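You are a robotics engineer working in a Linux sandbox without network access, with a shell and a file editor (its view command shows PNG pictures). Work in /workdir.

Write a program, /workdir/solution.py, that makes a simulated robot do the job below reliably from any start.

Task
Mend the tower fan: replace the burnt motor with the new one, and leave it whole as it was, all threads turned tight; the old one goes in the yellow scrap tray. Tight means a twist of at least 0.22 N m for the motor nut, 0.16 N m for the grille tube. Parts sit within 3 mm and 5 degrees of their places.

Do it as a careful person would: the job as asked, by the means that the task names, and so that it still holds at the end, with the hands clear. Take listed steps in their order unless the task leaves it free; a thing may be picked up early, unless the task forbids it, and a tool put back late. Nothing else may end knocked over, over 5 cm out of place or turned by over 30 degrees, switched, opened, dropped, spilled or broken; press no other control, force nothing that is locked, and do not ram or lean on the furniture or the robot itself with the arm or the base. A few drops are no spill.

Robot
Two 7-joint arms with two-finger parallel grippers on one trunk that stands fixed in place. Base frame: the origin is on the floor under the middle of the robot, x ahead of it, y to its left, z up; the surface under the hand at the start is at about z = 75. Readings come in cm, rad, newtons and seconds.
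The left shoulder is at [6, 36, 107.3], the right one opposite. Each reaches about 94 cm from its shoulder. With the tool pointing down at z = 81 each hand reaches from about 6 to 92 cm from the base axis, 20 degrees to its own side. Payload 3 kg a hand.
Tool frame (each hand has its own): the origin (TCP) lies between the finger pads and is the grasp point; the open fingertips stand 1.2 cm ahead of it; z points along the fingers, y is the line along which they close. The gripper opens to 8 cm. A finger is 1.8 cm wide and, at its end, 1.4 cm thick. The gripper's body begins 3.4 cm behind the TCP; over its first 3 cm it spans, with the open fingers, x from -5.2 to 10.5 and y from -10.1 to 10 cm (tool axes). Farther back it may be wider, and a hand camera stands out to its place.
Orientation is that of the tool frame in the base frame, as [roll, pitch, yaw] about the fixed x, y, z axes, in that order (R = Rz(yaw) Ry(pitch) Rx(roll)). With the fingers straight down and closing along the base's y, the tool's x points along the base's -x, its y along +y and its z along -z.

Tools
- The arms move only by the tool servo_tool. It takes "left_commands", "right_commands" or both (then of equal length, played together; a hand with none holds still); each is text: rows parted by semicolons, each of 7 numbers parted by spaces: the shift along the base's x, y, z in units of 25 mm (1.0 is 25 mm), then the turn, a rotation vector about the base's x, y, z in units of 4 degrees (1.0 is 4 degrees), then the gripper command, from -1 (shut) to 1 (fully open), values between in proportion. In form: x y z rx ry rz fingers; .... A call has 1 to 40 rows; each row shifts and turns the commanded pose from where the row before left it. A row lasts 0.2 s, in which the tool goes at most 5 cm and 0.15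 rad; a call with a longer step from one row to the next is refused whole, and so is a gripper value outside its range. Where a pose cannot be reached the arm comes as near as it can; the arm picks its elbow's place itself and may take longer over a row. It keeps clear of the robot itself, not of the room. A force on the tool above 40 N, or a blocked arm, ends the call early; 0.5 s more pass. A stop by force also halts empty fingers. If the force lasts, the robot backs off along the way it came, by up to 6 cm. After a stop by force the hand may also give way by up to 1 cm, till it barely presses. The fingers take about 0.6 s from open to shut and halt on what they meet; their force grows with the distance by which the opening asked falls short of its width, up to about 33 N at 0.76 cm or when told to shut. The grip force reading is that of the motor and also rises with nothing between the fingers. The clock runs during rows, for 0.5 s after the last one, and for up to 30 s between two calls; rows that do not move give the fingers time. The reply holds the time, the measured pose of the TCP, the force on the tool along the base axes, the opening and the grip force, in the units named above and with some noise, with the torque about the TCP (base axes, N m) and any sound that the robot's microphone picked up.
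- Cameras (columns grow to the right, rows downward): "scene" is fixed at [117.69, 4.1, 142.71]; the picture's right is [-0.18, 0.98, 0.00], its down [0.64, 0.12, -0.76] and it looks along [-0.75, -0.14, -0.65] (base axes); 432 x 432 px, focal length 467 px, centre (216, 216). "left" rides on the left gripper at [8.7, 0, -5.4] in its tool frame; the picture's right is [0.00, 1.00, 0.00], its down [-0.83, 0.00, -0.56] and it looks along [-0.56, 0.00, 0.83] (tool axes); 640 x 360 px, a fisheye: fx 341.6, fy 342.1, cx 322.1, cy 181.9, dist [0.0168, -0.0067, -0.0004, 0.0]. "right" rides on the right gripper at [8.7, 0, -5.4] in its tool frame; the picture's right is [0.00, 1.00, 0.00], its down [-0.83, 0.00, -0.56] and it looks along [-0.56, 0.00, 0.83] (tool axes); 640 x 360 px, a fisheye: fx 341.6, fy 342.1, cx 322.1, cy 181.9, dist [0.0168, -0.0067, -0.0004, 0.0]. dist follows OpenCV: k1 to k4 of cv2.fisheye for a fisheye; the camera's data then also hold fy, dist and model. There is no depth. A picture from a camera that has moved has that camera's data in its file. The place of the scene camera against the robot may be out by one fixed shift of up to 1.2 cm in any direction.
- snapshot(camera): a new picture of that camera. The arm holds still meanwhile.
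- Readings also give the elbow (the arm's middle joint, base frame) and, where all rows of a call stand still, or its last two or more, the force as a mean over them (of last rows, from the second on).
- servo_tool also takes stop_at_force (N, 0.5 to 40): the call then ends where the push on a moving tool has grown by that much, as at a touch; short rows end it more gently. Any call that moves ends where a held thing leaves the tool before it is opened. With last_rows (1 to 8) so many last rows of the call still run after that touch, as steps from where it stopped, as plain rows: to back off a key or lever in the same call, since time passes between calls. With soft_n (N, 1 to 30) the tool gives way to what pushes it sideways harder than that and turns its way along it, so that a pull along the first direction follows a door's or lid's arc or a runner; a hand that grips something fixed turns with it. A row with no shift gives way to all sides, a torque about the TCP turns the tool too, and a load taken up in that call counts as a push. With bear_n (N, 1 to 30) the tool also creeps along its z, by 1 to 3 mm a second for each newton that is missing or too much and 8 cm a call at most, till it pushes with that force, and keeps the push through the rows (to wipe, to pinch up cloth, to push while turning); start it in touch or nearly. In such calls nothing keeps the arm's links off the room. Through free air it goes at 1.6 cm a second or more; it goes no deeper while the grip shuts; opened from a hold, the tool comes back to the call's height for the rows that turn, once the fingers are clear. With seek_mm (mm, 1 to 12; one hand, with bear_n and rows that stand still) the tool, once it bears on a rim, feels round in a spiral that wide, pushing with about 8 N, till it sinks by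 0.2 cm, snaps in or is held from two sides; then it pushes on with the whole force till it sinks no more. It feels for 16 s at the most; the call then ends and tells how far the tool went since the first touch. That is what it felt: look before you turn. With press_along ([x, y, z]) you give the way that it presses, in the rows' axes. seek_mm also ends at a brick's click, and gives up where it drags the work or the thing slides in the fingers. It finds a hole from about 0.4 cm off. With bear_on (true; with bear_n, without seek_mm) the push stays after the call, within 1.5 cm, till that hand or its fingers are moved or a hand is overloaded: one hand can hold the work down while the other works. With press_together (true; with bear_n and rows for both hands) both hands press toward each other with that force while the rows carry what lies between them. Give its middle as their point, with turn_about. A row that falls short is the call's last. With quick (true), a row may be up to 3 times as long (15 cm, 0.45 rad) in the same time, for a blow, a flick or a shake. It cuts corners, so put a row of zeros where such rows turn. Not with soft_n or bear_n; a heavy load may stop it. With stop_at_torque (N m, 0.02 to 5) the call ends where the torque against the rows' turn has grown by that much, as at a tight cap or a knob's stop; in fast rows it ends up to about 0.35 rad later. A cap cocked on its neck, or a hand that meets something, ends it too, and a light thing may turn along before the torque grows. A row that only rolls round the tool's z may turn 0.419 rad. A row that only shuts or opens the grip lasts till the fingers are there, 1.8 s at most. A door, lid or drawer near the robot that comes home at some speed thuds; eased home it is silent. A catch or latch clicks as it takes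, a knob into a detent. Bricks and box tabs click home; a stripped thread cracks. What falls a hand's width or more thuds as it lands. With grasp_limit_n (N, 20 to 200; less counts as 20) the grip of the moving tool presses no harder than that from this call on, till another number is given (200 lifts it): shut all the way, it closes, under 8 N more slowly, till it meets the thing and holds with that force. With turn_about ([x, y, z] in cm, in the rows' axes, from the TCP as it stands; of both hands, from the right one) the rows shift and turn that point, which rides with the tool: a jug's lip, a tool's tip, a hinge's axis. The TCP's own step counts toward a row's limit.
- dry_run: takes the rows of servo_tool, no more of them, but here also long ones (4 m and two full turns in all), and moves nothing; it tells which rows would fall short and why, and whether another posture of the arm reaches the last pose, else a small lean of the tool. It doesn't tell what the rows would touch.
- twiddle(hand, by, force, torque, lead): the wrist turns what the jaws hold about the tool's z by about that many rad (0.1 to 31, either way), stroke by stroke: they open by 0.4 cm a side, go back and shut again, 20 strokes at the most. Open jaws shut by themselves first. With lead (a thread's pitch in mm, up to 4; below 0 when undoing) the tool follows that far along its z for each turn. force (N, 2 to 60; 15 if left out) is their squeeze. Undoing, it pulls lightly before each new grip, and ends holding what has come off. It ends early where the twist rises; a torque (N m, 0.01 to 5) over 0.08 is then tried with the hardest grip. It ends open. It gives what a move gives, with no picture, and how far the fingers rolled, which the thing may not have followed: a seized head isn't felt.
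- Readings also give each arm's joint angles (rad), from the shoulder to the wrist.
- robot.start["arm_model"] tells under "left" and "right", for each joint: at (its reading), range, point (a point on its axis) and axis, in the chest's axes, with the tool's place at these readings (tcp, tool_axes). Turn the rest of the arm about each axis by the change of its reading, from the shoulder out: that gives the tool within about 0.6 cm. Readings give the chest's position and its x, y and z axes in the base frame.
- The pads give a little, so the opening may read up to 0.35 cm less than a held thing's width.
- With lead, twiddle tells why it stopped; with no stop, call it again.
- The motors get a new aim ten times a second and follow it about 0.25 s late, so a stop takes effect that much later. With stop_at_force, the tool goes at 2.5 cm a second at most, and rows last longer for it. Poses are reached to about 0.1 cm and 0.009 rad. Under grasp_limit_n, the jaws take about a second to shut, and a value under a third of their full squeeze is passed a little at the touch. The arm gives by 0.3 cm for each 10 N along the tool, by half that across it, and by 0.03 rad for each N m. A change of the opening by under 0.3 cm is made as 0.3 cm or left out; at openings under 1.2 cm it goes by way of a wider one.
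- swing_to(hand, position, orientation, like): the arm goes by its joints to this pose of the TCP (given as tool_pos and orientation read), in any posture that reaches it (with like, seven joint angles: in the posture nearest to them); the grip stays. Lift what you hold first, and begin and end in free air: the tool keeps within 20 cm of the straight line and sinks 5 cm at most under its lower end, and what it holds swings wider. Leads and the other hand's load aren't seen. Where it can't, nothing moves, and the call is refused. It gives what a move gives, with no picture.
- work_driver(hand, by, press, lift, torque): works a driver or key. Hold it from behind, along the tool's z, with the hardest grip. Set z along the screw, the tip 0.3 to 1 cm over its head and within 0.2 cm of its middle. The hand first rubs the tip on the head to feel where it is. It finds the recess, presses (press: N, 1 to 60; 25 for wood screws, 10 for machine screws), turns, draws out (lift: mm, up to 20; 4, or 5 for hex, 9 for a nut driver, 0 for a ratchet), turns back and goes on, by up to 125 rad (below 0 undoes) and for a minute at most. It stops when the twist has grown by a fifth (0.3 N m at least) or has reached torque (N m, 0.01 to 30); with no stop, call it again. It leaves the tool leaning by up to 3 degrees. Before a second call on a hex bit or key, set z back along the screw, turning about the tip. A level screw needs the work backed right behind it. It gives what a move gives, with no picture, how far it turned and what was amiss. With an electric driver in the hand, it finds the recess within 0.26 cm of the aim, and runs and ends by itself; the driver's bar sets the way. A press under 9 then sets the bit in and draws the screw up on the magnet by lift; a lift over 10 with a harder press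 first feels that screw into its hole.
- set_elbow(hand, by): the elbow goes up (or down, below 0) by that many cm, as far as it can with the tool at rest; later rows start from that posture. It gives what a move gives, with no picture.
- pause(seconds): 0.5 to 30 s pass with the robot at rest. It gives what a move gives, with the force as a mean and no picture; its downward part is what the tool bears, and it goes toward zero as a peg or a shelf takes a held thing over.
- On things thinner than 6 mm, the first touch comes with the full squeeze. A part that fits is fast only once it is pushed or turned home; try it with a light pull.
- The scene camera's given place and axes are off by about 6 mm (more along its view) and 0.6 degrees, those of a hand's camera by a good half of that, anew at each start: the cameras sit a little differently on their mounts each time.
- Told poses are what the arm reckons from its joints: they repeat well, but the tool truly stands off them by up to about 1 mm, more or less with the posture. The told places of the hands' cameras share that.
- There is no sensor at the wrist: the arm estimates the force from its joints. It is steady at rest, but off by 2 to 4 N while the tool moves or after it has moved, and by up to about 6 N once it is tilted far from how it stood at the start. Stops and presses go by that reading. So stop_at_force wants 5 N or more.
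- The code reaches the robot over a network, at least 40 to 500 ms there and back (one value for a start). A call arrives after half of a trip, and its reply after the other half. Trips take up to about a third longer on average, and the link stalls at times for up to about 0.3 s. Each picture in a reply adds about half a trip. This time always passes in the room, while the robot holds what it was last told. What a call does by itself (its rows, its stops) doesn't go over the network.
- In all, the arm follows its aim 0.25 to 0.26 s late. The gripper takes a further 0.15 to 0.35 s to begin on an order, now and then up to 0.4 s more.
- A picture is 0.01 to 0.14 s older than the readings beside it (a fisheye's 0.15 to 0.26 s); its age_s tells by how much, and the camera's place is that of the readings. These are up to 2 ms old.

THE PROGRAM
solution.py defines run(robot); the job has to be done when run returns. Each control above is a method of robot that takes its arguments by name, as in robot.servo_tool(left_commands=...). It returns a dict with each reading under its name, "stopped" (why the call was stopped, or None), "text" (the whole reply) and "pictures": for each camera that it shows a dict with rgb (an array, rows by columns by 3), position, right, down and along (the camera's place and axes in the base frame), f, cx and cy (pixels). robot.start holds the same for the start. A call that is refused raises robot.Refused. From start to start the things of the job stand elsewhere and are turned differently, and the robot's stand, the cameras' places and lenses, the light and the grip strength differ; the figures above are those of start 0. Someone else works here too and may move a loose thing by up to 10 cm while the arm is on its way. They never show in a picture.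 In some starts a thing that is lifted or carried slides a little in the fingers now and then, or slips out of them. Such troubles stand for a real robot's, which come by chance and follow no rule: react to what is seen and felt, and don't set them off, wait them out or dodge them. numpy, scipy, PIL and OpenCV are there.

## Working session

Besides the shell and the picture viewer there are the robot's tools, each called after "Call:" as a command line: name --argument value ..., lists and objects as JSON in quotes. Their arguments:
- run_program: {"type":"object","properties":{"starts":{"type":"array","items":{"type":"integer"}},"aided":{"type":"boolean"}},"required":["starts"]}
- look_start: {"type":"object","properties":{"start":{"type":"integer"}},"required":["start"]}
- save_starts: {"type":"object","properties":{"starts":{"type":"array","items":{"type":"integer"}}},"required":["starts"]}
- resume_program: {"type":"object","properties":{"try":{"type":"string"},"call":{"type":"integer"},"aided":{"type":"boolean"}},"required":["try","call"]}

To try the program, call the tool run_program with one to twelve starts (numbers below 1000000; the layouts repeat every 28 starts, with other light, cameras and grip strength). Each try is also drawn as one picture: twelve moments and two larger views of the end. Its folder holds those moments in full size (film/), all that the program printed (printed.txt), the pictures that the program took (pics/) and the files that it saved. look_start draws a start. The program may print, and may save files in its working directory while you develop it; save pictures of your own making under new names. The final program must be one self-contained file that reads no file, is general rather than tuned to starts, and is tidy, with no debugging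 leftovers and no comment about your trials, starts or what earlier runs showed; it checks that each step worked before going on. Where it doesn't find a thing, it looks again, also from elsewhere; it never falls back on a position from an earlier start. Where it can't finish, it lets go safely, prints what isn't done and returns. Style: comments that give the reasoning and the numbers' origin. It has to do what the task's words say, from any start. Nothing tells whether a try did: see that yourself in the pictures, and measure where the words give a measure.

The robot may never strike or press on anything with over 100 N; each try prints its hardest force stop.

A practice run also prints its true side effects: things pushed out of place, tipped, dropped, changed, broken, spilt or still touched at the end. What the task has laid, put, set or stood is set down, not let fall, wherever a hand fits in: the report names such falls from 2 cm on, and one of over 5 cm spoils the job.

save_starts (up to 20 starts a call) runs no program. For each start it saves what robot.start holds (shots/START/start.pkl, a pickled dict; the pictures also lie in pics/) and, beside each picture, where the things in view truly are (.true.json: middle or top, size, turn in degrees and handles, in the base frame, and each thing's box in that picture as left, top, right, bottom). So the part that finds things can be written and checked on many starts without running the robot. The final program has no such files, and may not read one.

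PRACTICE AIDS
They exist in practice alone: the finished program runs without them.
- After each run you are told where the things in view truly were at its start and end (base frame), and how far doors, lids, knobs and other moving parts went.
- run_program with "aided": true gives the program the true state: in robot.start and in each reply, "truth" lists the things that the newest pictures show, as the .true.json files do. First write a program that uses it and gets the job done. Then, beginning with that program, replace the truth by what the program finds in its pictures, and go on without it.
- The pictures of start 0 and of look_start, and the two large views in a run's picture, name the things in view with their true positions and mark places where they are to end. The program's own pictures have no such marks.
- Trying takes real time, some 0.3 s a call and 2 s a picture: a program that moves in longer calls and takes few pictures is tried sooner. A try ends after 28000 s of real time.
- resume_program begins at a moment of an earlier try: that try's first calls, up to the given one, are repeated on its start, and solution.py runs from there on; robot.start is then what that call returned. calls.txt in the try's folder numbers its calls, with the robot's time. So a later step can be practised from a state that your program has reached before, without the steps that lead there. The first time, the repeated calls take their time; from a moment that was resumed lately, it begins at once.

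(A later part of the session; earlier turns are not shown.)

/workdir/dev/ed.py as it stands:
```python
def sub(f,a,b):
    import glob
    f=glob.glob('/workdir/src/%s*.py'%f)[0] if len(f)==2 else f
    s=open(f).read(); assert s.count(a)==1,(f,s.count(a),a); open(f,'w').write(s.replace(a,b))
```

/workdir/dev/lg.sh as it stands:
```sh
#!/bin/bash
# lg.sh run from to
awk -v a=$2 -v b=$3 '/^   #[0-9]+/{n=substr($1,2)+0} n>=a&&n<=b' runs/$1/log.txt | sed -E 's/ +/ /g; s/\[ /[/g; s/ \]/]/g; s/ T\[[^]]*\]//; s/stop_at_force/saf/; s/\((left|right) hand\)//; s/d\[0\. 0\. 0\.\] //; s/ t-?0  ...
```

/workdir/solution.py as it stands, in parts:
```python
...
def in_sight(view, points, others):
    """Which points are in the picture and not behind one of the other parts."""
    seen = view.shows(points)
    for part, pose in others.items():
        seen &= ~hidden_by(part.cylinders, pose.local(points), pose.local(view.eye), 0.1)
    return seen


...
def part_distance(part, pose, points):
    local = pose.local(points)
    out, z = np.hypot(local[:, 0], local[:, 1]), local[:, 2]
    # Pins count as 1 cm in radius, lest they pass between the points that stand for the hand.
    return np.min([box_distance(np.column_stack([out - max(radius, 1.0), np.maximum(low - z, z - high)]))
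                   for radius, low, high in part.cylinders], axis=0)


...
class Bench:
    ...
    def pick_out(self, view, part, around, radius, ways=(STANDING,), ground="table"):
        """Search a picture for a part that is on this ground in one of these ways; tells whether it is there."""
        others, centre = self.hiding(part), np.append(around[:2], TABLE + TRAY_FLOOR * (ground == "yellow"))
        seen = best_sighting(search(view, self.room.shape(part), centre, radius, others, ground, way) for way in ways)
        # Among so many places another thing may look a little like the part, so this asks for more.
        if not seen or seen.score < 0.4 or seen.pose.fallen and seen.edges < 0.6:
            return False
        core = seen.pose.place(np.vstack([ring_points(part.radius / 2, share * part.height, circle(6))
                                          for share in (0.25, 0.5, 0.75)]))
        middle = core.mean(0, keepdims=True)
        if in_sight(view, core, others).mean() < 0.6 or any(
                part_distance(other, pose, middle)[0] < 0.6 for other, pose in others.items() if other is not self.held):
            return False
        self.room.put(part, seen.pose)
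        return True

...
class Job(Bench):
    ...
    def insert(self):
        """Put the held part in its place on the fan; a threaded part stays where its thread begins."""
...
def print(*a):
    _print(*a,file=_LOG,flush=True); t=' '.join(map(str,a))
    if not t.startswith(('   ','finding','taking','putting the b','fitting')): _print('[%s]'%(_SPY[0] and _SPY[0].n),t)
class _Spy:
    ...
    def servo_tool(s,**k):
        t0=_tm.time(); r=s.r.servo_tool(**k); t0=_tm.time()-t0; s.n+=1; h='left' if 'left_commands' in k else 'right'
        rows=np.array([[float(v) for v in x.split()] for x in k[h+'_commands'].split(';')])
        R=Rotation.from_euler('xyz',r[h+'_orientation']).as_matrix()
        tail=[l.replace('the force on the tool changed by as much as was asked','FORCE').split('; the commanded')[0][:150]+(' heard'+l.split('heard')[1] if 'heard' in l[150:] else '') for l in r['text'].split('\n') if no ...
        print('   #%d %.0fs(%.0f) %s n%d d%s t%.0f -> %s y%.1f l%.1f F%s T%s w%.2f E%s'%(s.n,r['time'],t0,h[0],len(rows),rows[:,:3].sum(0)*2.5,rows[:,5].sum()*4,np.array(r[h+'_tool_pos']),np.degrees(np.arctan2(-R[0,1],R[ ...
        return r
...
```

View /workdir/runs/045_start137/film.png

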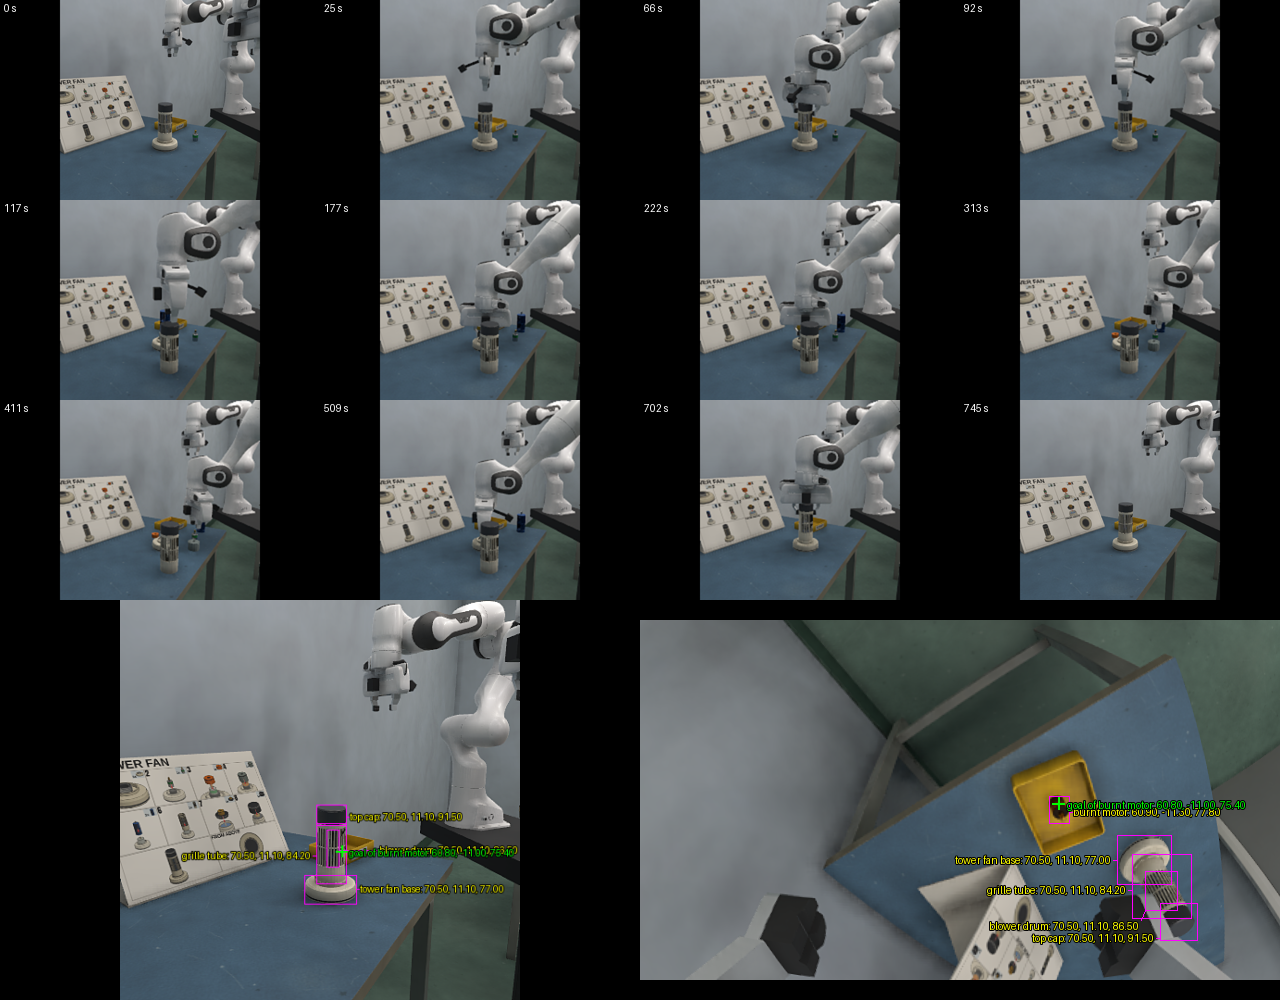

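```bash
cd /workdir && cat src/20_view.py src/25_fit.py; cat build.sh; ./build.sh; awk 'length>120{print FILENAME": "FNR": "length}' solution.py; python3 -m pyflakes solution.py 2>&1 | head; python3 -m pycodestyle --max-line-length=120 solution.py 2>&1 | head
```

```text
# ---------------------------------------------------------------- pictures

# The hand camera's place and axes (right, down, along) in the tool frame, as its pictures tell them.
CAMERA_POS = np.array([8.66, 0, -5.41])
CAMERA_AXES = np.array([[0, 1, 0], [-0.8268, 0, -0.5625], [-0.5625, 0, 0.8268]])
# A finger's corners in the tool frame; y counts outward from the pad's face.
FINGER = np.array([(x, y, z) for x in (-0.9, 0, 0.9) for y, z in
                   [(0, 1.2), (1.4, 1.2), (0, -1.0), (1.55, -0.6), (2.5, -2.0), (1.6, -3.4), (3.4, -3.4)]])


def finger_points(opening, side, swell=0.0):
    points = FINGER + swell * np.sign(FINGER - [0, 1, -0.8])
    return (points + [0, opening / 2, 0]) * [1, side, 1]


def log_colours(rgb):
    logs = np.log(cv2.GaussianBlur(rgb.astype(np.float32), (0, 0), 1.0) + 3)
    return np.stack([logs[..., 0] - logs[..., 1], logs[..., 2] - logs[..., 1], logs.mean(-1)], -1)


def table_colour(rgb):
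    """The colour of the table in a picture from high up, where it is the one large blue thing."""
    colours = log_colours(rgb)
    blueness = colours[..., 1] - colours[..., 0]
    return np.median(colours[blueness > np.percentile(blueness, 85) - 0.15], axis=0)


class View:
    """A hand camera's picture, with the place of the camera and of the tool that carries it."""

    def __init__(self, pic, opening, white, mount_error):
        self.pic = pic
        self.height, self.width = pic["rgb"].shape[:2]
        self.told_axes = Rotation.from_matrix([pic["right"], pic["down"], pic["along"]]).as_matrix()
        self.tool_rot = self.told_axes.T @ CAMERA_AXES
        self.tool_pos = pic["position"] - self.tool_rot @ CAMERA_POS
        self.remount(mount_error)
        self.colours = log_colours(pic["rgb"]) - white
        self.likenesses = {}
        # Edges are measured on the square root of the brightness, so that dark parts count too.
        self.smooth = cv2.GaussianBlur(np.sqrt(pic["rgb"].astype(np.float32) + 4), (0, 0), 0.8)
        self.usable = np.zeros((self.height, self.width), np.uint8)
        self.usable[3:-3, 3:-3] = 1
        for side in (-1, 1):
            corners = self.project(self.tool_pos + finger_points(opening, side, 0.2) @ self.tool_rot.T)
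            cv2.fillConvexPoly(self.usable, cv2.convexHull(corners.round().astype(np.int32)), 0)

    def remount(self, error):
        """Allow for a camera that sits off its told place by a shift and a turn (tool axes)."""
        self.eye = self.pic["position"] + self.tool_rot @ error[:3]
        self.axes = self.told_axes @ Rotation.from_rotvec(self.tool_rot @ error[3:], degrees=True).as_matrix().T

    def project(self, points):
        """Pixels of points in the base frame (OpenCV's fisheye model)."""
        c = (points - self.eye) @ self.axes.T
        rho = np.hypot(c[..., 0], c[..., 1]) + 1e-9
        theta = np.minimum(np.arctan2(rho, c[..., 2]), 1.5)
        t2, k = theta * theta, self.pic["dist"]
        scale = theta * (1 + t2 * (k[0] + t2 * (k[1] + t2 * (k[2] + t2 * k[3])))) / rho
        return np.stack([self.pic["cx"] + self.pic["f"] * scale * c[..., 0],
                         self.pic["cy"] + self.pic["fy"] * scale * c[..., 1]], -1)

    def sample(self, colour, points):
        """How like the colour the picture is at these points (0 to 1), and whether it shows them."""
        if colour not in self.likenesses:
            middle, spread = np.float32(COLOURS[colour])
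            self.likenesses[colour] = 1 / (1 + ((((self.colours - middle) / spread) ** 2).sum(-1) / 2.5) ** 3)
        rows, columns = self.indices(points)
        return self.likenesses[colour][rows, columns], self.usable[rows, columns] > 0

    def shows(self, points):
        return self.usable[self.indices(points)] > 0

    def indices(self, points):
        """Rows and columns of points; what is out of the picture lands on its unusable border."""
        pixels = self.project(points) + 0.5
        return (np.clip(pixels[..., 1], 0, self.height - 1).astype(int),
                np.clip(pixels[..., 0], 0, self.width - 1).astype(int))

    def find_edges(self, pixels, normals, reach):
        """The clearest edge within reach pixels along each normal: its offset and strength."""
        steps = np.arange(-reach - 1, reach + 1.01, 0.5)
        at = (pixels[:, None] + steps[:, None] * normals[:, None]).astype(np.float32)
        along = np.float32(normals[:, None, ::-1] * [1, -1])
        colours = sum(cv2.remap(self.smooth, at + k * along, None, cv2.INTER_CUBIC,
                                borderMode=cv2.BORDER_REPLICATE) for k in (-1, 0, 1)) / 3
        slope = np.linalg.norm(colours[:, 2:] - colours[:, :-2], axis=2)
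        before, mid, after, steps = slope[:, :-2], slope[:, 1:-1], slope[:, 2:], steps[2:-2]
        peaks = np.where((mid >= before) & (mid >= after), mid, 0)
        best = np.argmax(peaks * np.exp(-0.5 * (steps / reach) ** 2), axis=1)
        b, m, a, strength = (x[np.arange(len(best)), best] for x in (before, mid, after, peaks))
        fraction = np.clip((a - b) / np.maximum(2 * (2 * m - a - b), 1e-6), -0.5, 0.5)
        return steps[best] + 0.5 * fraction, strength


# ---------------------------------------------------------------- parts in pictures

def hidden_by(cylinders, points, eye, margin):
    """Which points the eye cannot see for the cylinders (all in the part's own axes)."""
    way = eye - points
    a = (way[..., :2] ** 2).sum(-1) + 1e-9
    b = (way[..., :2] * points[..., :2]).sum(-1)
    rise = np.where(np.abs(way[..., 2]) < 1e-9, 1e-9, way[..., 2])
    hidden = np.zeros(a.shape, bool)
    for radius, low, high in cylinders:
        square = b * b - a * ((points[..., :2] ** 2).sum(-1) - (radius + margin) ** 2)
        root = np.sqrt(np.maximum(square, 0))
        t0, t1 = (low - margin - points[..., 2]) / rise, (high + margin - points[..., 2]) / rise
        enter = np.maximum(np.maximum((-b - root) / a, np.minimum(t0, t1)), 0)
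        leave = np.minimum(np.minimum((-b + root) / a, np.maximum(t0, t1)), 1)
        hidden |= (square > 0) & (enter < leave)
    return hidden


def in_sight(view, points, others):
    """Which points are in the picture and not behind one of the other parts."""
    seen = view.shows(points)
    for part, pose in others.items():
        seen &= ~hidden_by(part.cylinders, pose.local(points), pose.local(view.eye), 0.1)
    return seen


def outline(rings, eye, spacing):
    """Points along a convex body's outline as the eye sees it, and the outline's direction there."""
    points = np.vstack([ring_points(r, z, circle(96)) for r, z in rings])
    seen = (points - eye) @ frame_about(unit(unit(points - eye).mean(0)))
    flat = seen[:, :2] / np.maximum(seen[:, 2:], 0.1)
    order = cv2.convexHull(flat.astype(np.float32), returnPoints=False).ravel()
    order = np.append(order, order[0])
    run = np.append(0, np.cumsum(np.linalg.norm(np.diff(flat[order], axis=0), axis=1)))
    stops = np.arange(0, run[-1], spacing)
    here, ahead = (np.column_stack([np.interp(s, run, c) for c in points[order].T])
                   for s in (stops, (stops + 0.2 * spacing) % run[-1]))
    return here, unit(ahead - here + 1e-9)


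def visible_edges(view, part, pose, others):
    """The part's edges that the picture should show: points and directions in its own axes."""
    eye, cylinders = pose.local(view.eye), part.cylinders
    spacing = 4 / view.pic["f"]                     # one point every four pixels
    pieces = []
    for i, rings in enumerate(part.bodies):
        points, ways = outline(rings, eye, spacing)
        rest = [c for c in cylinders[:i] + cylinders[i + 1:] if c[2] > cylinders[i][1]]
        pieces.append((points, ways, ~hidden_by(rest, points, eye, 0.08)))
    for mark in part.wall_marks + part.end_marks:
        angles = circle(int(2 * np.pi * mark[0] / (spacing * np.linalg.norm(eye - [0, 0, mark[1]]))) + 6)
        points = ring_points(*mark, angles)
        facing = ring_points(1, 0, angles) if mark in part.wall_marks else UP if mark[1] else -UP
        seen = ((unit(eye - points) * facing).sum(1) > 0.2) & ~hidden_by(cylinders, points + 0.12 * facing, eye, 0)
        pieces.append((points, ring_points(1, 0, angles + np.pi / 2), seen))
    points, ways, seen = (np.concatenate(p) for p in zip(*pieces))
    seen &= (points[:, 2] <= part.unclear[0]) | (points[:, 2] >= part.unclear[1])
    seen &= in_sight(view, pose.place(points), others)
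    return points[seen], ways[seen]


class EdgeMatch:
    """The edges of a part at some pose, each paired with the clearest edge near it in the picture."""

    def __init__(self, view, part, pose, others, reach):
        self.points, ways = visible_edges(view, part, pose, others)
        world = pose.place(self.points)
        pixels = view.project(world)
        along = unit(view.project(pose.place(self.points + 0.02 * ways)) - pixels + 1e-9)
        self.normals = along[:, ::-1] * [1, -1]
        offsets, strength = view.find_edges(pixels, self.normals, reach) if len(pixels) else np.zeros((2, 0))
        self.targets = pixels + offsets[:, None] * self.normals
        self.weights = np.clip((strength - 0.1) / 0.4, 0, 1)     # grain stays under 0.1, outlines pass 0.5
        # Blades, ribs and lobes keep a true edge up to 0.07 cm off the turned profile.
        near = np.abs(offsets) < np.maximum(1.3, 0.07 * view.pic["f"] / np.linalg.norm(world - view.eye, axis=1))
        self.support = (self.weights * near).sum() / max(len(pixels), 20)

    def errors(self, view, pose):
        return self.weights * ((view.project(pose.place(self.points)) - self.targets) * self.normals).sum(1)


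def fit_edges(scene, slack, reach):
    """The numbers x for which the parts of scene(x) lie best on the pictures' edges.

    scene(x) lists (view, part, pose, others); slack tells how far each number is likely to be from 0.
    """
    slack = np.asarray(slack, float)
    moves = np.diag(slack)[slack > 0]
    amounts = np.zeros(len(moves))
    for span in (reach, 0.7 * reach, 0.4 * reach, 3, 2):
        span = max(round(span), 2)
        matches = [EdgeMatch(*item, span) for item in scene(amounts @ moves)]

        def errors(a):
            return np.concatenate([m.errors(item[0], item[2]) for m, item in zip(matches, scene(a @ moves))])

        now = errors(amounts)
        slopes = np.column_stack([(errors(amounts + step) - now) / 1e-3 for step in 1e-3 * np.eye(len(moves))])
        change = np.zeros(len(moves))
        for _ in range(6):
            # Far misses count less.  Neighbouring points err alike, so each counts as 2 px unsure.
            weights = 0.25 / (1 + ((now + slopes @ change) / max(0.7, span / 4)) ** 2)
            change = np.linalg.solve(slopes.T @ (slopes * weights[:, None]) + np.eye(len(moves)),
                                     -slopes.T @ (weights * now) - amounts)
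        amounts += change
    return amounts @ moves


def colour_score(view, part, feet, axis, others, ground=None):
    """How well the picture's colours agree with the part standing at each of these feet (0 to 1)."""
    frame = frame_about(axis)
    eyes = ((view.eye - feet) @ frame)[:, None]
    total = weight = 0
    for colour, points, normals in part.patches:
        world = feet[:, None] + points @ frame.T
        seen = ((unit(eyes - points) * normals).sum(-1) > 0.2) & in_sight(view, world, others)
        seen &= ~hidden_by(part.cylinders, points + 0.25 * normals, eyes, 0)
        count = seen.sum(1)
        share = np.minimum(count / 3, 1)
        total = total + share * (view.sample(colour, world)[0] * seen).sum(1) / np.maximum(count, 1)
        weight = weight + share
    score = total / np.maximum(weight, 0.5 * len(part.patches))
    if ground is None:
        return score
    # The ground must show all round the part: that tells it from the drawings on the leaflet.
    # A lying part hides more of it from a near camera.
    out = 0.6 + part.radius * (1 + 0.4 * np.hypot(*axis[:2]))
    world = feet[:, None] + np.vstack([ring_points(out, z, circle(12)) for z in (0, part.height)]) @ frame.T
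    world[..., 2] = feet[:, None, 2] + part.lowest(Pose(np.zeros(3), axis))[2]
    local = (world - feet[:, None]) @ frame
    seen = in_sight(view, world, others) & ~hidden_by(part.cylinders, local, eyes, 0.2)
    around = (view.sample(ground, world)[0] * seen).sum(1) / np.maximum(seen.sum(1), 6)
    return score * np.minimum(around / 0.7, 1)


@dataclass
class Sighting:
    pose: Pose
    edges: float                                    # the share of its edges that the picture shows
    colours: float

    @property
    def score(self):
        return self.edges * self.colours

    @property
    def sure(self):
        return self.edges > 0.5 and self.colours > 0.4 and self.score > 0.33


def rated(view, part, pose, others):
    return Sighting(pose, EdgeMatch(view, part, pose, others, 2).support,
                    colour_score(view, part, pose.foot[None], pose.axis, others)[0])


def measure(view, part, guess, others, slack, axes=np.eye(3), pivot=None, miss=0.5):
    """Fit the part's edges, from a guess that misses by up to so many cm.  The slack is as for Pose.nudged."""
    pivot = guess.foot if pivot is None else pivot
    reach = np.clip(miss * view.pic["f"] / np.linalg.norm(view.eye - guess.at(part.height / 2)), 4, 16)
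    change = fit_edges(lambda x: [(view, part, guess.nudged(x, axes, pivot), others)], slack, reach)
    return rated(view, part, guess.nudged(change, axes, pivot), others)


def best_sighting(sightings):
    """The best of the sure sightings, or None."""
    return max((s for s in sightings if s and s.sure), key=lambda s: s.score, default=None)


STANDING, LYING = [UP], list(ring_points(1, 0, circle(24)))


def search(view, part, centre, radius, others, ground="table", axes=STANDING):
    """Look for the part within the radius of the centre: on the centre's height, with one of these axes."""
    step = min(part.radius / 2.5, 1.0)
    spots = disc_points(centre, radius, step)
    if axes is LYING:
        # So many axes take long, so they are only tried where one of the part's colours shows.
        middles = spots[:, None] + disc_points(part.radius * UP, 0.3, 0.3)
        likeness = np.max([np.multiply(*view.sample(colour, middles)) for colour, *_ in part.bands], axis=(0, 2))
        spots = spots[likeness > 0.3]
    else:
        spots = spots[view.shows(spots) | view.shows(spots + part.height * UP)]

    def rate(places, axis):
        return colour_score(view, part, part.foot_over(places, axis), axis, others, ground)

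    scores, sightings = np.array([rate(spots, axis) for axis in axes]), []
    slack = (0.7, 0.7, 0, 0, 0, 10 * (axes is LYING))
    while len(sightings) < 3 * len(axes) and scores.max(initial=0) > 0.25:
        which, where = np.unravel_index(np.argmax(scores), scores.shape)
        axis, near = axes[which], disc_points(spots[where], 2.5 * step, step / 3)
        fine = rate(near, axis)
        guess = Pose(part.foot_over(near[fine >= 0.93 * fine.max()].mean(0), axis), axis)
        for _ in range(3 if axes is LYING else 1):  # colours place a lying part roughly, so its fit is repeated
            sightings.append(measure(view, part, guess, others, slack, pivot=guess.at(part.height / 2)))
            guess = sightings[-1].pose
        scores[which, apart(spots, spots[where]) < part.radius + 1] = 0
        scores[scores < 0.7 * fine.max()] = 0
    return best_sighting(sightings)



def search_perched(views, part, centre, others):
    """The pose of a part that rests at any slant on the fan at this centre, from several pictures; or None."""
    step = min(part.radius / 2.5, 1.0)
    middles = np.vstack([disc_points(centre + z * UP, BASE.radius + part.height / 2, step)
                         for z in np.arange(part.radius, 8 + part.height / 2, step)])
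    for other, pose in others.items():
        middles = middles[part_distance(other, pose, middles) > 0]
    for view in views:
        middles = middles[np.max([view.sample(colour, middles)[0] for colour, *_ in part.patches], axis=0) > 0.3]

    def fitted(pose):
        pivot = pose.at(part.height / 2)
        change = fit_edges(lambda x: [(view, part, pose.nudged(x, np.eye(3), pivot), others) for view in views],
                           [0.5] * 3 + [12] * 3, 7)
        ratings = [rated(view, part, pose.nudged(change, np.eye(3), pivot), others) for view in views]
        return Sighting(ratings[0].pose, *np.mean([(r.edges, r.colours) for r in ratings], axis=0))

    sightings = []
    for axis in np.vstack([UP] + [ring_points(np.sin(tilt), np.cos(tilt), circle(12)) for tilt in (0.5, 1, 1.5)]):
        feet = middles - part.height / 2 * axis
        scores = np.mean([colour_score(view, part, feet, axis, others) for view in views], axis=0)
        if scores.max(initial=0) > 0.4:
            sightings.append(fitted(Pose(feet[scores >= 0.9 * scores.max()].mean(0), axis, perched=True)))
    seen = best_sighting(fitted(s.pose) for s in sorted(sightings, key=lambda s: -s.score)[:6])
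    if seen is None or seen.edges < 0.7:            # with so much freedom a wrong fit still gets 0.6
        return None
    return seen.pose if seen.pose.tilt > 8 else Pose(seen.pose.at(part.height / 2) - part.height / 2 * UP, UP, True)

#!/bin/bash
# build.sh [dev]
cd /workdir; cat src/*.py > solution.py; [ "$1" = dev ] && cat dev/wrap.py >> solution.py; python3 -m py_compile solution.py; python3 -m pyflakes solution.py 2>/dev/null; rm -rf __pycache__; wc -l solution.py
1844 solution.py
solution.py: 687: 121
solution.py: 1054: 121
python3.13: No module named pyflakes
python3.13: No module named pycodestyle
```

```bash
cd /workdir && for r in 140 154 155 162; do grep " r n" runs/045_start$r/log.txt | grep -E "E\[ *-?[0-9]+ +-(39|4[0-9])" | sed -E 's/ +/ /g; s/ F\[.*\] w/ w/' | cut -c1-130; done; dev/lg.sh 045_start137 158 200 170
```

```text
 #332 788s(4) r n19 d[-32.3 -17.4 18.25] t12 -> [ 42.12 -29.91 114.28] y10.0 l-0.1 w7.44 E[ -5 -40 138] 
 #332 610s(3) r n15 d[-20.5 -14.55 18.06] t11 -> [ 41.97 -29.99 114.33] y9.4 l-0.1 w7.50 E[ -5 -40 138] 
 #332 709s(3) r n19 d[-33.13 -15.57 18.33] t13 -> [ 41.97 -29.89 114.28] y9.9 l0.2 w7.49 E[ -5 -40 138] 
 #355 806s(3) r n20 d[-36.17 -16.92 18.3 ] t13 -> [ 41.94 -29.92 114.33] y9.4 l0.1 w7.45 E[ -5 -40 138] 
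 #158 313s(2) l n11 d[-4.98 19.23 -0.38] t41 -> [55.84 8. 82.84] y0.6 l-0.1 F[0.5 0.3 0.2] w4.12 E[25 26 132] 
 #159 look 
 sight new motor [55.67 8.15 75.] e0.93 c0.95 
 #160 315s(1) l n3 d[-0.17 0.15 -0.04] -> [55.67 8.13 82.75] y0.5 l-0.2 F[0.9 -0.8 0.2] w4.12 E[25 26 132] 
 #161 318s(2) l n11 d[0. 0.02 -4.85] -> [55.67 8.14 77.91] y0.5 l-0.2 F[1.7 -0.1 0.3] w4.12 E[27 24 129] saf=8 
 #162 319s(1) l n1 -> [55.66 8.14 77.92] y0.5 l-0.2 F[1.7 -0.2 0.3] w2.33 E[27 24 129] 
 #163 321s(2) l n7 d[0. 0. 1.6] -> [55.66 8.17 79.46] y0.5 l-0.2 F[1.5 0.3 -3.3] w2.33 E[26 25 130] saf=15 
 #164 look 
 held new motor slide 0.00 best other e0.39 c0.21 nominal 
 #165 323s(2) l n6 d[0. 0. 4.06] -> [55.62 8.15 83.55] y0.5 l-0.0 F[0.2 -0.4 -1.3] w0.00 E[24 26 133] stopped in row 5 : the held thing left the tool
again: it slipped out of the fingers
 #166 324s(1) l n1 -> [55.62 8.14 83.54] y0.5 l-0.0 F[0.3 -0.6 -1.4] w0.00 E[24 26 133] 
 #167 326s(1) l n1 -> [55.62 8.14 83.54] y0.5 l-0.0 F[0.3 -0.6 -1.5] w4.12 E[24 26 133] 
 #168 329s(2) l n16 d[-8.72 4.89 22.46] t-30 -> [46.92 13.04 106.] y-29.4 l-0.3 F[1.2 0.1 0.5] w4.12 E[7 35 140] 
 #169 look 
 sight base [70.65 11.25 75.] e0.99 c0.99 
 #170 339s(4) l n1 -> [46.93 13.04 106.] y-29.3 l-0.3 F[1.2 0.1 0.5] w4.12 E[7 35 140] 
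 #171 344s(3) l n22 d[8.69 -8.27 -25.48] t-58 -> [55.53 4.79 80.56] y-87.2 l0.3 F[0.6 0.4 0.3] w4.12 E[26 24 130] 
 #172 look 
 sight new motor [55.61 6.52 76.21] e0.83 c0.80 
 #173 346s(1) l n3 d[0.1 -0.02 -0.04] t-2 -> [55.69 4.75 80.47] y-89.1 l-0.2 F[0.6 -0.5 0.4] w4.12 E[26 24 130] 
 #174 347s(1) l n3 d[-0.06 0.02 0.05] -> [55.58 4.76 80.58] y-89.1 l0.1 F[0.3 0.4 -0.7] w4.12 E[26 24 130] 
 #175 350s(1) l n9 d[0.05 0.01 -3.93] -> [55.7 4.72 76.66] y-89.1 l0.1 F[0.7 0.2 -0.6] w4.12 E[28 23 128] saf=8 
 #176 351s(1) l n1 -> [55.7 4.72 76.66] y-89.1 l0.2 F[0.8 0. -0.6] w2.31 E[28 23 128] 
 #177 353s(2) l n7 d[0. 0. 1.6] -> [55.73 4.76 78.27] y-89.1 l0.1 F[-1. -0.4 -1.3] w2.31 E[27 23 129] saf=15 
 #178 look 
 held new motor slide 0.00 best other e0.40 c0.10 nominal 
 #179 356s(2) l n6 d[0. 0. 4.] -> [55.69 4.78 82.26] y-89.1 l0.3 F[0.5 0.1 -1.2] w2.31 E[25 24 131] 
 #180 look 
 held new motor slide 0.00 best other e0.38 c0.10 nominal 
 #181 362s(5) l n26 d[-1.21 4.96 -4.] t-119 -> [54.54 9.78 78.26] y151.6 l-0.1 F[0.1 0.9 -1.] w2.31 E[29 31 130] 
 #182 look 
 held new motor slide 0.00 best other e0.60 c0.09 nominal 
 #183 364s(1) l n3 d[0. 0. -0.89] -> [54.55 9.82 77.32] y151.6 l-0.1 F[0.7 0.3 0.2] w2.31 E[30 30 129] saf=8 
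 #184 367s(2) l n13 d[0. 0. -1.35] -> [54.51 9.79 76.71] y151.6 l-0.1 F[0.4 0.9 1.2] w2.31 E[30 30 129] saf=5 stopped in row 9 : FORCE
 #185 368s(1) l n1 -> [54.51 9.8 76.7] y151.6 l-0.1 F[0.7 1.1 0.9] w4.21 E[30 30 129] 
 #186 370s(1) l n6 d[0. 0. 3.82] -> [54.52 9.8 80.5] y151.6 l-0.1 F[0.8 -0.3 -2.4] w4.21 E[28 31 131] 
 #187 371s(1) l n1 -> [54.52 9.8 80.5] y151.6 l-0.1 F[0.7 -0.2 -2.4] w4.21 E[28 31 131] 
 #188 372s(1) l n3 d[-0.69 0.36 0.02] -> [53.89 10.15 80.44] y151.6 l0.0 F[1.2 -1. -1.6] w4.21 E[28 31 131] 
 #189 look 
 sight new motor [56.07 8.96 76.21] e0.84 c0.79 
 #190 377s(3) l n11 d[-0.09 0.04 0.08] -> [53.81 10.18 80.52] y151.7 l49.9 F[0.2 1.8 0.1] w4.21 E[31 54 118] 
 swing 59
SET ELBOW [30.69, 42.82, 127.6]
 #192 380s(1) l n3 d[0.06 0.01 -0.07] -> [53.84 10.19 80.47] y151.2 l49.9 F[1.1 0.6 -0.4] w4.21 E[31 43 128] 
 #193 382s(1) l n9 d[-0.04 -0. -3.82] -> [53.85 10.19 76.67] y151.2 l49.9 F[0.6 -0.1 0.1] w4.21 E[33 51 118] saf=8 
 #194 384s(1) l n1 -> [53.84 10.18 76.66] y151.2 l49.9 F[0.5 0. 0.2] w2.33 E[33 51 118] 
 #195 386s(2) l n7 d[0. 0. 1.6] -> [53.82 10.18 78.24] y151.2 l49.9 F[0.2 0.6 -1.7] w2.33 E[32 51 120] saf=15 
 #196 look 
 held new motor slide 0.00 best other e0.82 c0.62 nominal 
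 #197 388s(2) l n6 d[0. 0. 3.9] -> [53.84 10.21 82.15] y151.2 l50.0 F[0.9 -0.2 -1.3] w2.33 E[31 51 123] 
 swing 50
 #198 look 
 held new motor slide 0.00 best other e0.90 c0.61 nominal 
 #199 394s(5) l n20 d[2.55 -2.43 -3.01] -> [56.39 7.73 79.18] y150.9 l-40.0 F[2.7 0.1 -3.4] w2.33 E[37 32 115] 
 swing 48
 #200 look 
 held new motor slide 0.00 best other e0.40 c0.34 nominal 
```

```bash
cd /workdir && sed -n '687p;1054p' solution.py; grep -n -B1 -A1 -Pzo "\n\n\n\n.*\n" solution.py | head; python3 - <<'E'
import ast,re
src=open('solution.py').read(); tree=ast.parse(src)
names=set(); 
for n in ast.walk(tree):
    if isinstance(n,(ast.FunctionDef,ast.ClassDef)): names.add(n.name)
for n in tree.body:
    if isinstance(n,ast.Assign):
        for t in n.targets:
            for x in ast.walk(t):
                if isinstance(x,ast.Name): names.add(x.id)
    if isinstance(n,(ast.Import,ast.ImportFrom)):
        for a in n.names: names.add(a.asname or a.name)
print([x for x in names if len(re.findall(r'\b%s\b'%x,src))<2])
for f in ast.walk(tree):
    if isinstance(f,ast.FunctionDef):
        st={x.id for x in ast.walk(f) if isinstance(x,ast.Name) and isinstance(x.ctx,ast.Store)}|{a.arg for a in f.args.args}
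        ld={x.id for x in ast.walk(f) if isinstance(x,ast.Name) and isinstance(x.ctx,ast.Load)}
        if st-ld-{'_','self'}: print(f.name,st-ld)
print([c for c in re.findall(r'^    "([a-z ]+)": \(\(',src,re.M) if src.count('"%s"'%c)<2])
E
```

```text
            self.reply = self.robot.servo_tool(**{f"{self.side}_commands": ";".join(texts[first:first + 40])}, **options)
                part_distance(other, pose, middle)[0] < 0.6 for other, pose in others.items() if other is not self.held):
1:



def search_perched(views, part, centre, others):
1:



# ---------------------------------------------------------------- the job
[]
take_in {'layer'}
[]
```

```bash
cd /workdir && python3 - <<'E'
import sys,re,glob; sys.path.insert(0,'dev')
from ed import sub
sub('30','''            self.reply = self.robot.servo_tool(**{f"{self.side}_commands": ";".join(texts[first:first + 40])}, **options)
''','''            commands = {f"{self.side}_commands": ";".join(texts[first:first + 40])}
            self.reply = self.robot.servo_tool(**commands, **options)
''')
sub('50','''        middle = core.mean(0, keepdims=True)
        if in_sight(view, core, others).mean() < 0.6 or any(
                part_distance(other, pose, middle)[0] < 0.6 for other, pose in others.items() if other is not self.held):
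            return False
''','''        inside_another = any(part_distance(other, pose, core.mean(0, keepdims=True))[0] < 0.6
                             for other, pose in others.items() if other is not self.held)
        if inside_another or in_sight(view, core, others).mean() < 0.6:
            return False
''')
fs=sorted(glob.glob('src/*.py'))
for f in fs:
    s=re.sub(r'\n{4,}','\n\n\n',open(f).read()).rstrip('\n')+('\n' if f==fs[-1] else '\n\n\n'); open(f,'w').write(s)
E
./build.sh; awk 'length>120{print FILENAME": "FNR": "length}' solution.py; grep -c -Pzo "\n\n\n\n" solution.py; grep -n " $" solution.py | head; ./build.sh dev
```

```text
1844 solution.py
0
1921 solution.py
```

Call:
run_program --starts '[144,145,146,147,148,149,150,151,152,153,156,157]'

```text
start 144: the program ran to its end; ended at 625 s after 337 calls; force stops 0; side effects: none; picture: runs/046_start144/film.png
truly, at the start (base frame, cm): tower fan base middle [73.5, 18.3, 77.0], turned -117.0 degrees; new motor middle [65.1, 27.5, 77.4], turned 106.0 degrees; blower drum middle [73.5, 18.3, 86.5], turned -117.0 degrees; grille tube middle [73.5, 18.3, 84.2], turned -117.0 degrees; top cap middle [73.5, 18.3, 91.5], turned -117.0 degrees; yellow scrap tray top [66.0, -9.6, 75.4], turned -107.0 degrees; yellow scrap tray middle [66.0, -9.6, 76.7], turned -107.0 degrees; tower fan leaflet middle [97.9, 6.9, 88.3], turned -131.0 degrees
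truly, at the end (base frame, cm): tower fan base middle [73.3, 17.8, 77.0], turned -136.0 degrees; blower drum middle [73.3, 17.8, 86.5], turned -128.0 degrees; grille tube middle [73.3, 17.8, 84.2], turned 7.0 degrees; top cap middle [73.3, 17.8, 91.5], turned 7.0 degrees; burnt motor middle [65.7, -9.4, 77.8], turned -138.0 degrees; yellow scrap tray top [66.0, -9.6, 75.4], turned -107.0 degrees
[336] The fan is mended.
[337] REAL 1212 s, cpu 16 s, calls 337, pics 59

start 145: the program ran to its end; ended at 694 s after 374 calls; force stops 0; side effects: none; picture: runs/046_start145/film.png
truly, at the start (base frame, cm): tower fan base middle [77.6, 14.5, 77.0], turned -130.0 degrees; new motor middle [68.7, 3.0, 77.4], turned 144.0 degrees; blower drum middle [77.6, 14.5, 86.5], turned -130.0 degrees; grille tube middle [77.6, 14.5, 84.2], turned -130.0 degrees; top cap middle [77.6, 14.5, 91.5], turned -130.0 degrees; yellow scrap tray top [78.2, -18.7, 75.4], turned 116.0 degrees
truly, at the end (base frame, cm): tower fan base middle [78.4, 14.3, 77.0], turned -159.0 degrees; blower drum middle [78.3, 14.3, 86.5], turned -154.0 degrees; grille tube middle [78.4, 14.3, 84.2], turned -100.0 degrees; top cap middle [78.4, 14.3, 91.5], turned -102.0 degrees; burnt motor middle [79.2, -19.0, 77.8], turned -135.0 degrees; yellow scrap tray top [78.2, -18.7, 75.4], turned 116.0 degrees
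[373] The fan is mended.
[374] REAL 1423 s, cpu 18 s, calls 374, pics 67

start 146: the program ran to its end; ended at 728 s after 369 calls; force stops 0; side effects: none; picture: runs/046_start146/film.png
truly, at the start (base frame, cm): tower fan base middle [75.0, 11.3, 77.0], turned -54.0 degrees; new motor middle [61.0, -18.0, 77.4], turned -4.0 degrees; blower drum middle [75.0, 11.3, 86.5], turned -54.0 degrees; grille tube middle [75.0, 11.3, 84.2], turned -54.0 degrees; top cap middle [75.0, 11.3, 91.5], turned -54.0 degrees; yellow scrap tray top [73.8, -11.4, 75.4], turned 49.0 degrees; yellow scrap tray middle [73.8, -11.4, 76.7], turned 49.0 degrees
truly, at the end (base frame, cm): tower fan base middle [74.8, 11.0, 77.0], turned -67.0 degrees; blower drum middle [74.8, 10.9, 86.5], turned -63.0 degrees; grille tube middle [74.8, 11.0, 84.2], turned 101.0 degrees; top cap middle [74.8, 11.0, 91.5], turned 101.0 degrees; burnt motor middle [73.2, -11.5, 77.8], turned -52.0 degrees; yellow scrap tray top [73.8, -11.4, 75.4], turned 49.0 degrees
[207] again: the motor sleeve has been moved
[368] The fan is mended.
[369] REAL 1366 s, cpu 19 s, calls 369, pics 69

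start 147: the program ran to its end; ended at 721 s after 387 calls; force stops 0; side effects: none; picture: runs/046_start147/film.png
truly, at the start (base frame, cm): tower fan base middle [76.5, 12.1, 77.0], turned -33.0 degrees; new motor middle [85.0, 1.5, 77.4], turned 45.0 degrees; blower drum middle [76.5, 12.1, 86.5], turned -33.0 degrees; grille tube middle [76.5, 12.1, 84.2], turned -33.0 degrees; top cap middle [76.5, 12.1, 91.5], turned -33.0 degrees; yellow scrap tray top [77.6, -13.0, 75.4], turned -110.0 degrees; yellow scrap tray middle [77.6, -13.0, 76.7], turned -110.0 degrees
truly, at the end (base frame, cm): tower fan base middle [76.5, 11.7, 77.0], turned -47.0 degrees; blower drum middle [76.5, 11.7, 86.5], turned -41.0 degrees; grille tube middle [76.5, 11.7, 84.2], turned 153.0 degrees; top cap middle [76.5, 11.7, 91.5], turned 151.0 degrees; burnt motor middle [77.4, -13.1, 77.8], turned 156.0 degrees; yellow scrap tray top [77.6, -13.0, 75.4], turned -110.0 degrees
[242] again: the motor nut has been moved
[386] The fan is mended.
[387] REAL 1433 s, cpu 22 s, calls 387, pics 72

start 148: the program ran to its end; ended at 680 s after 364 calls; force stops 0; side effects: none; picture: runs/046_start148/film.png
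truly, at the start (base frame, cm): tower fan base middle [79.2, 10.0, 77.0], turned -129.0 degrees; new motor middle [62.0, -7.7, 77.4], turned -3.0 degrees; blower drum middle [79.2, 10.0, 86.5], turned -129.0 degrees; grille tube middle [79.2, 10.0, 84.2], turned -129.0 degrees; top cap middle [79.2, 10.0, 91.5], turned -129.0 degrees; yellow scrap tray top [82.2, -25.3, 75.4], turned -81.0 degrees; yellow scrap tray middle [82.2, -25.3, 76.7], turned -81.0 degrees
truly, at the end (base frame, cm): tower fan base middle [79.3, 9.8, 77.0], turned -141.0 degrees; blower drum middle [79.3, 9.8, 86.5], turned -136.0 degrees; grille tube middle [79.3, 9.8, 84.2], turned 28.0 degrees; top cap middle [79.3, 9.8, 91.5], turned 27.0 degrees; burnt motor middle [82.0, -25.6, 77.8], turned -113.0 degrees; yellow scrap tray top [82.2, -25.3, 75.4], turned -81.0 degrees
[363] The fan is mended.
[364] REAL 1280 s, cpu 18 s, calls 364, pics 68

start 149: the program ran to its end; ended at 783 s after 394 calls; force stops 0; side effects: none; picture: runs/046_start149/film.png
truly, at the start (base frame, cm): tower fan base middle [79.2, 10.6, 77.0], turned -96.0 degrees; new motor middle [78.3, -5.4, 77.4], turned -17.0 degrees; blower drum middle [79.2, 10.6, 86.5], turned -96.0 degrees; grille tube middle [79.2, 10.6, 84.2], turned -96.0 degrees; top cap middle [79.2, 10.6, 91.5], turned -96.0 degrees; yellow scrap tray top [79.8, -19.7, 75.4], turned -121.0 degrees
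truly, at the end (base frame, cm): tower fan base middle [78.4, 10.4, 77.0], turned -107.0 degrees; blower drum middle [78.3, 10.5, 86.5], turned -102.0 degrees; grille tube middle [78.4, 10.4, 84.2], turned 62.0 degrees; top cap middle [78.4, 10.4, 91.5], turned 59.0 degrees; burnt motor middle [79.2, -19.3, 77.8], turned -157.0 degrees; yellow scrap tray top [79.8, -19.7, 75.4], turned -121.0 degrees
[48] again: it slipped out of the fingers
[393] The fan is mended.
[394] REAL 1446 s, cpu 20 s, calls 394, pics 74

start 150: the program ran to its end; ended at 766 s after 388 calls; force stops 0; side effects: none; picture: runs/046_start150/film.png
truly, at the start (base frame, cm): tower fan base middle [66.3, 15.4, 77.0], turned -149.0 degrees; new motor middle [88.3, 5.5, 77.4], turned -74.0 degrees; blower drum middle [66.3, 15.4, 86.5], turned -149.0 degrees; grille tube middle [66.3, 15.4, 84.2], turned -149.0 degrees; top cap middle [66.3, 15.4, 91.5], turned -149.0 degrees; yellow scrap tray top [77.4, -6.9, 75.4], turned -46.0 degrees
truly, at the end (base frame, cm): tower fan base middle [65.9, 15.4, 77.0], turned -162.0 degrees; blower drum middle [65.8, 15.4, 86.5], turned -157.0 degrees; grille tube middle [65.9, 15.4, 84.2], turned -70.0 degrees; top cap middle [65.9, 15.4, 91.5], turned -72.0 degrees; burnt motor middle [77.4, -6.7, 77.8], turned -122.0 degrees; yellow scrap tray top [77.4, -6.9, 75.4], turned -46.0 degrees
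[46] again: the grille tube slid in the fingers
[387] The fan is mended.
[388] REAL 1384 s, cpu 22 s, calls 388, pics 73

start 151: the program ran to its end; ended at 616 s after 337 calls; force stops 0; side effects: none; picture: runs/046_start151/film.png
truly, at the start (base frame, cm): tower fan base middle [72.9, 6.4, 77.0], turned -121.0 degrees; new motor middle [60.0, -0.1, 77.4], turned 125.0 degrees; blower drum middle [72.9, 6.4, 86.5], turned -121.0 degrees; grille tube middle [72.9, 6.4, 84.2], turned -121.0 degrees; top cap middle [72.9, 6.4, 91.5], turned -121.0 degrees; yellow scrap tray top [68.3, -12.5, 75.4], turned -102.0 degrees; yellow scrap tray middle [68.3, -12.5, 76.7], turned -102.0 degrees
truly, at the end (base frame, cm): tower fan base middle [73.8, 7.3, 77.0], turned -122.0 degrees; blower drum middle [73.8, 7.3, 86.5], turned -118.0 degrees; grille tube middle [73.8, 7.3, 84.2], turned 36.0 degrees; top cap middle [73.8, 7.3, 91.5], turned 34.0 degrees; burnt motor middle [67.6, -11.9, 77.8], turned -92.0 degrees; yellow scrap tray top [68.3, -12.5, 75.4], turned -102.0 degrees
[336] The fan is mended.
[337] REAL 1277 s, cpu 17 s, calls 337, pics 60

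start 152: the program ran to its end; ended at 697 s after 337 calls; force stops 0; side effects: none; picture: runs/046_start152/film.png
truly, at the start (base frame, cm): tower fan base middle [74.6, 8.4, 77.0], turned -57.0 degrees; new motor middle [64.9, 13.6, 77.4], turned -34.0 degrees; blower drum middle [74.6, 8.4, 86.5], turned -57.0 degrees; grille tube middle [74.6, 8.4, 84.2], turned -57.0 degrees; top cap middle [74.6, 8.4, 91.5], turned -57.0 degrees; yellow scrap tray top [54.7, -5.3, 75.4], turned -142.0 degrees; yellow scrap tray middle [54.7, -5.3, 76.7], turned -142.0 degrees
truly, at the end (base frame, cm): tower fan base middle [74.5, 7.9, 77.0], turned -71.0 degrees; blower drum middle [74.5, 7.9, 86.5], turned -70.0 degrees; grille tube middle [74.5, 7.9, 84.2], turned 43.0 degrees; top cap middle [74.5, 7.9, 91.5], turned 42.0 degrees; burnt motor middle [54.4, -5.1, 77.8], turned -75.0 degrees; yellow scrap tray top [54.7, -5.3, 75.4], turned -142.0 degrees
[336] The fan is mended.
[337] REAL 1368 s, cpu 16 s, calls 337, pics 60

start 153: the program ran to its end; ended at 695 s after 332 calls; force stops 0; side effects: none; picture: runs/046_start153/film.png
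truly, at the start (base frame, cm): tower fan base middle [66.1, 15.8, 77.0], turned -137.0 degrees; new motor middle [76.4, 27.1, 77.4], turned -55.0 degrees; blower drum middle [66.1, 15.8, 86.5], turned -137.0 degrees; grille tube middle [66.1, 15.8, 84.2], turned -137.0 degrees; top cap middle [66.1, 15.8, 91.5], turned -137.0 degrees; yellow scrap tray top [75.4, -4.5, 75.4], turned -129.0 degrees; yellow scrap tray middle [75.4, -4.5, 76.7], turned -129.0 degrees
truly, at the end (base frame, cm): tower fan base middle [66.9, 16.4, 77.0], turned -136.0 degrees; blower drum middle [66.9, 16.5, 86.5], turned -132.0 degrees; grille tube middle [66.9, 16.4, 84.2], turned 25.0 degrees; top cap middle [66.9, 16.4, 91.5], turned 24.0 degrees; burnt motor middle [74.2, -3.3, 77.8], turned -153.0 degrees; yellow scrap tray top [75.4, -4.5, 75.4], turned -129.0 degrees
[331] The fan is mended.
[332] REAL 1335 s, cpu 16 s, calls 332, pics 59

start 156: the program ran to its end; ended at 912 s after 406 calls; force stops 0; side effects: none; picture: runs/046_start156/film.png
truly, at the start (base frame, cm): tower fan base middle [78.0, -2.5, 77.0], turned -122.0 degrees; new motor middle [77.2, 9.5, 77.4], turned 179.0 degrees; blower drum middle [78.0, -2.5, 86.5], turned -122.0 degrees; grille tube middle [78.0, -2.5, 84.2], turned -122.0 degrees; top cap middle [78.0, -2.5, 91.5], turned -122.0 degrees; yellow scrap tray top [71.9, -23.8, 75.4], turned -72.0 degrees
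truly, at the end (base frame, cm): tower fan base middle [78.1, -2.5, 77.0], turned -144.0 degrees; new motor middle [78.1, -2.5, 80.0], turned 106.0 degrees; blower drum middle [78.1, -2.5, 86.5], turned -131.0 degrees; grille tube middle [78.1, -2.5, 84.2], turned 54.0 degrees; top cap middle [78.1, -2.5, 91.5], turned 54.0 degrees; burnt motor middle [72.2, -23.0, 77.8], turned -135.0 degrees; yellow scrap tray top [71.9, -23.8, 75.4], turned -72.0 degrees
[9] bringing the fan within reach
[222] again: the motor sleeve has been moved
[387] putting the fan back in its place
[405] The fan is mended.
[406] REAL 1744 s, cpu 20 s, calls 406, pics 72

start 157: the program ran to its end; ended at 719 s after 361 calls; force stops 0; side effects: none; picture: runs/046_start157/film.png
truly, at the start (base frame, cm): tower fan base middle [78.9, 16.0, 77.0], turned -57.0 degrees; new motor middle [69.3, -3.7, 77.4], turned 57.0 degrees; blower drum middle [78.9, 16.0, 86.5], turned -57.0 degrees; grille tube middle [78.9, 16.0, 84.2], turned -57.0 degrees; top cap middle [78.9, 16.0, 91.5], turned -57.0 degrees; yellow scrap tray top [86.6, -7.3, 75.4], turned 88.0 degrees; yellow scrap tray middle [86.6, -7.3, 76.7], turned 88.0 degrees
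truly, at the end (base frame, cm): tower fan base middle [79.2, 16.6, 77.0], turned -69.0 degrees; blower drum middle [79.1, 16.7, 86.5], turned -64.0 degrees; grille tube middle [79.2, 16.6, 84.2], turned 78.0 degrees; top cap middle [79.2, 16.6, 91.5], turned 78.0 degrees; burnt motor middle [85.1, -7.0, 77.8], turned -55.0 degrees; yellow scrap tray top [86.7, -7.3, 75.4], turned 88.0 degrees
[360] The fan is mended.
[361] REAL 1372 s, cpu 18 s, calls 361, pics 68
```

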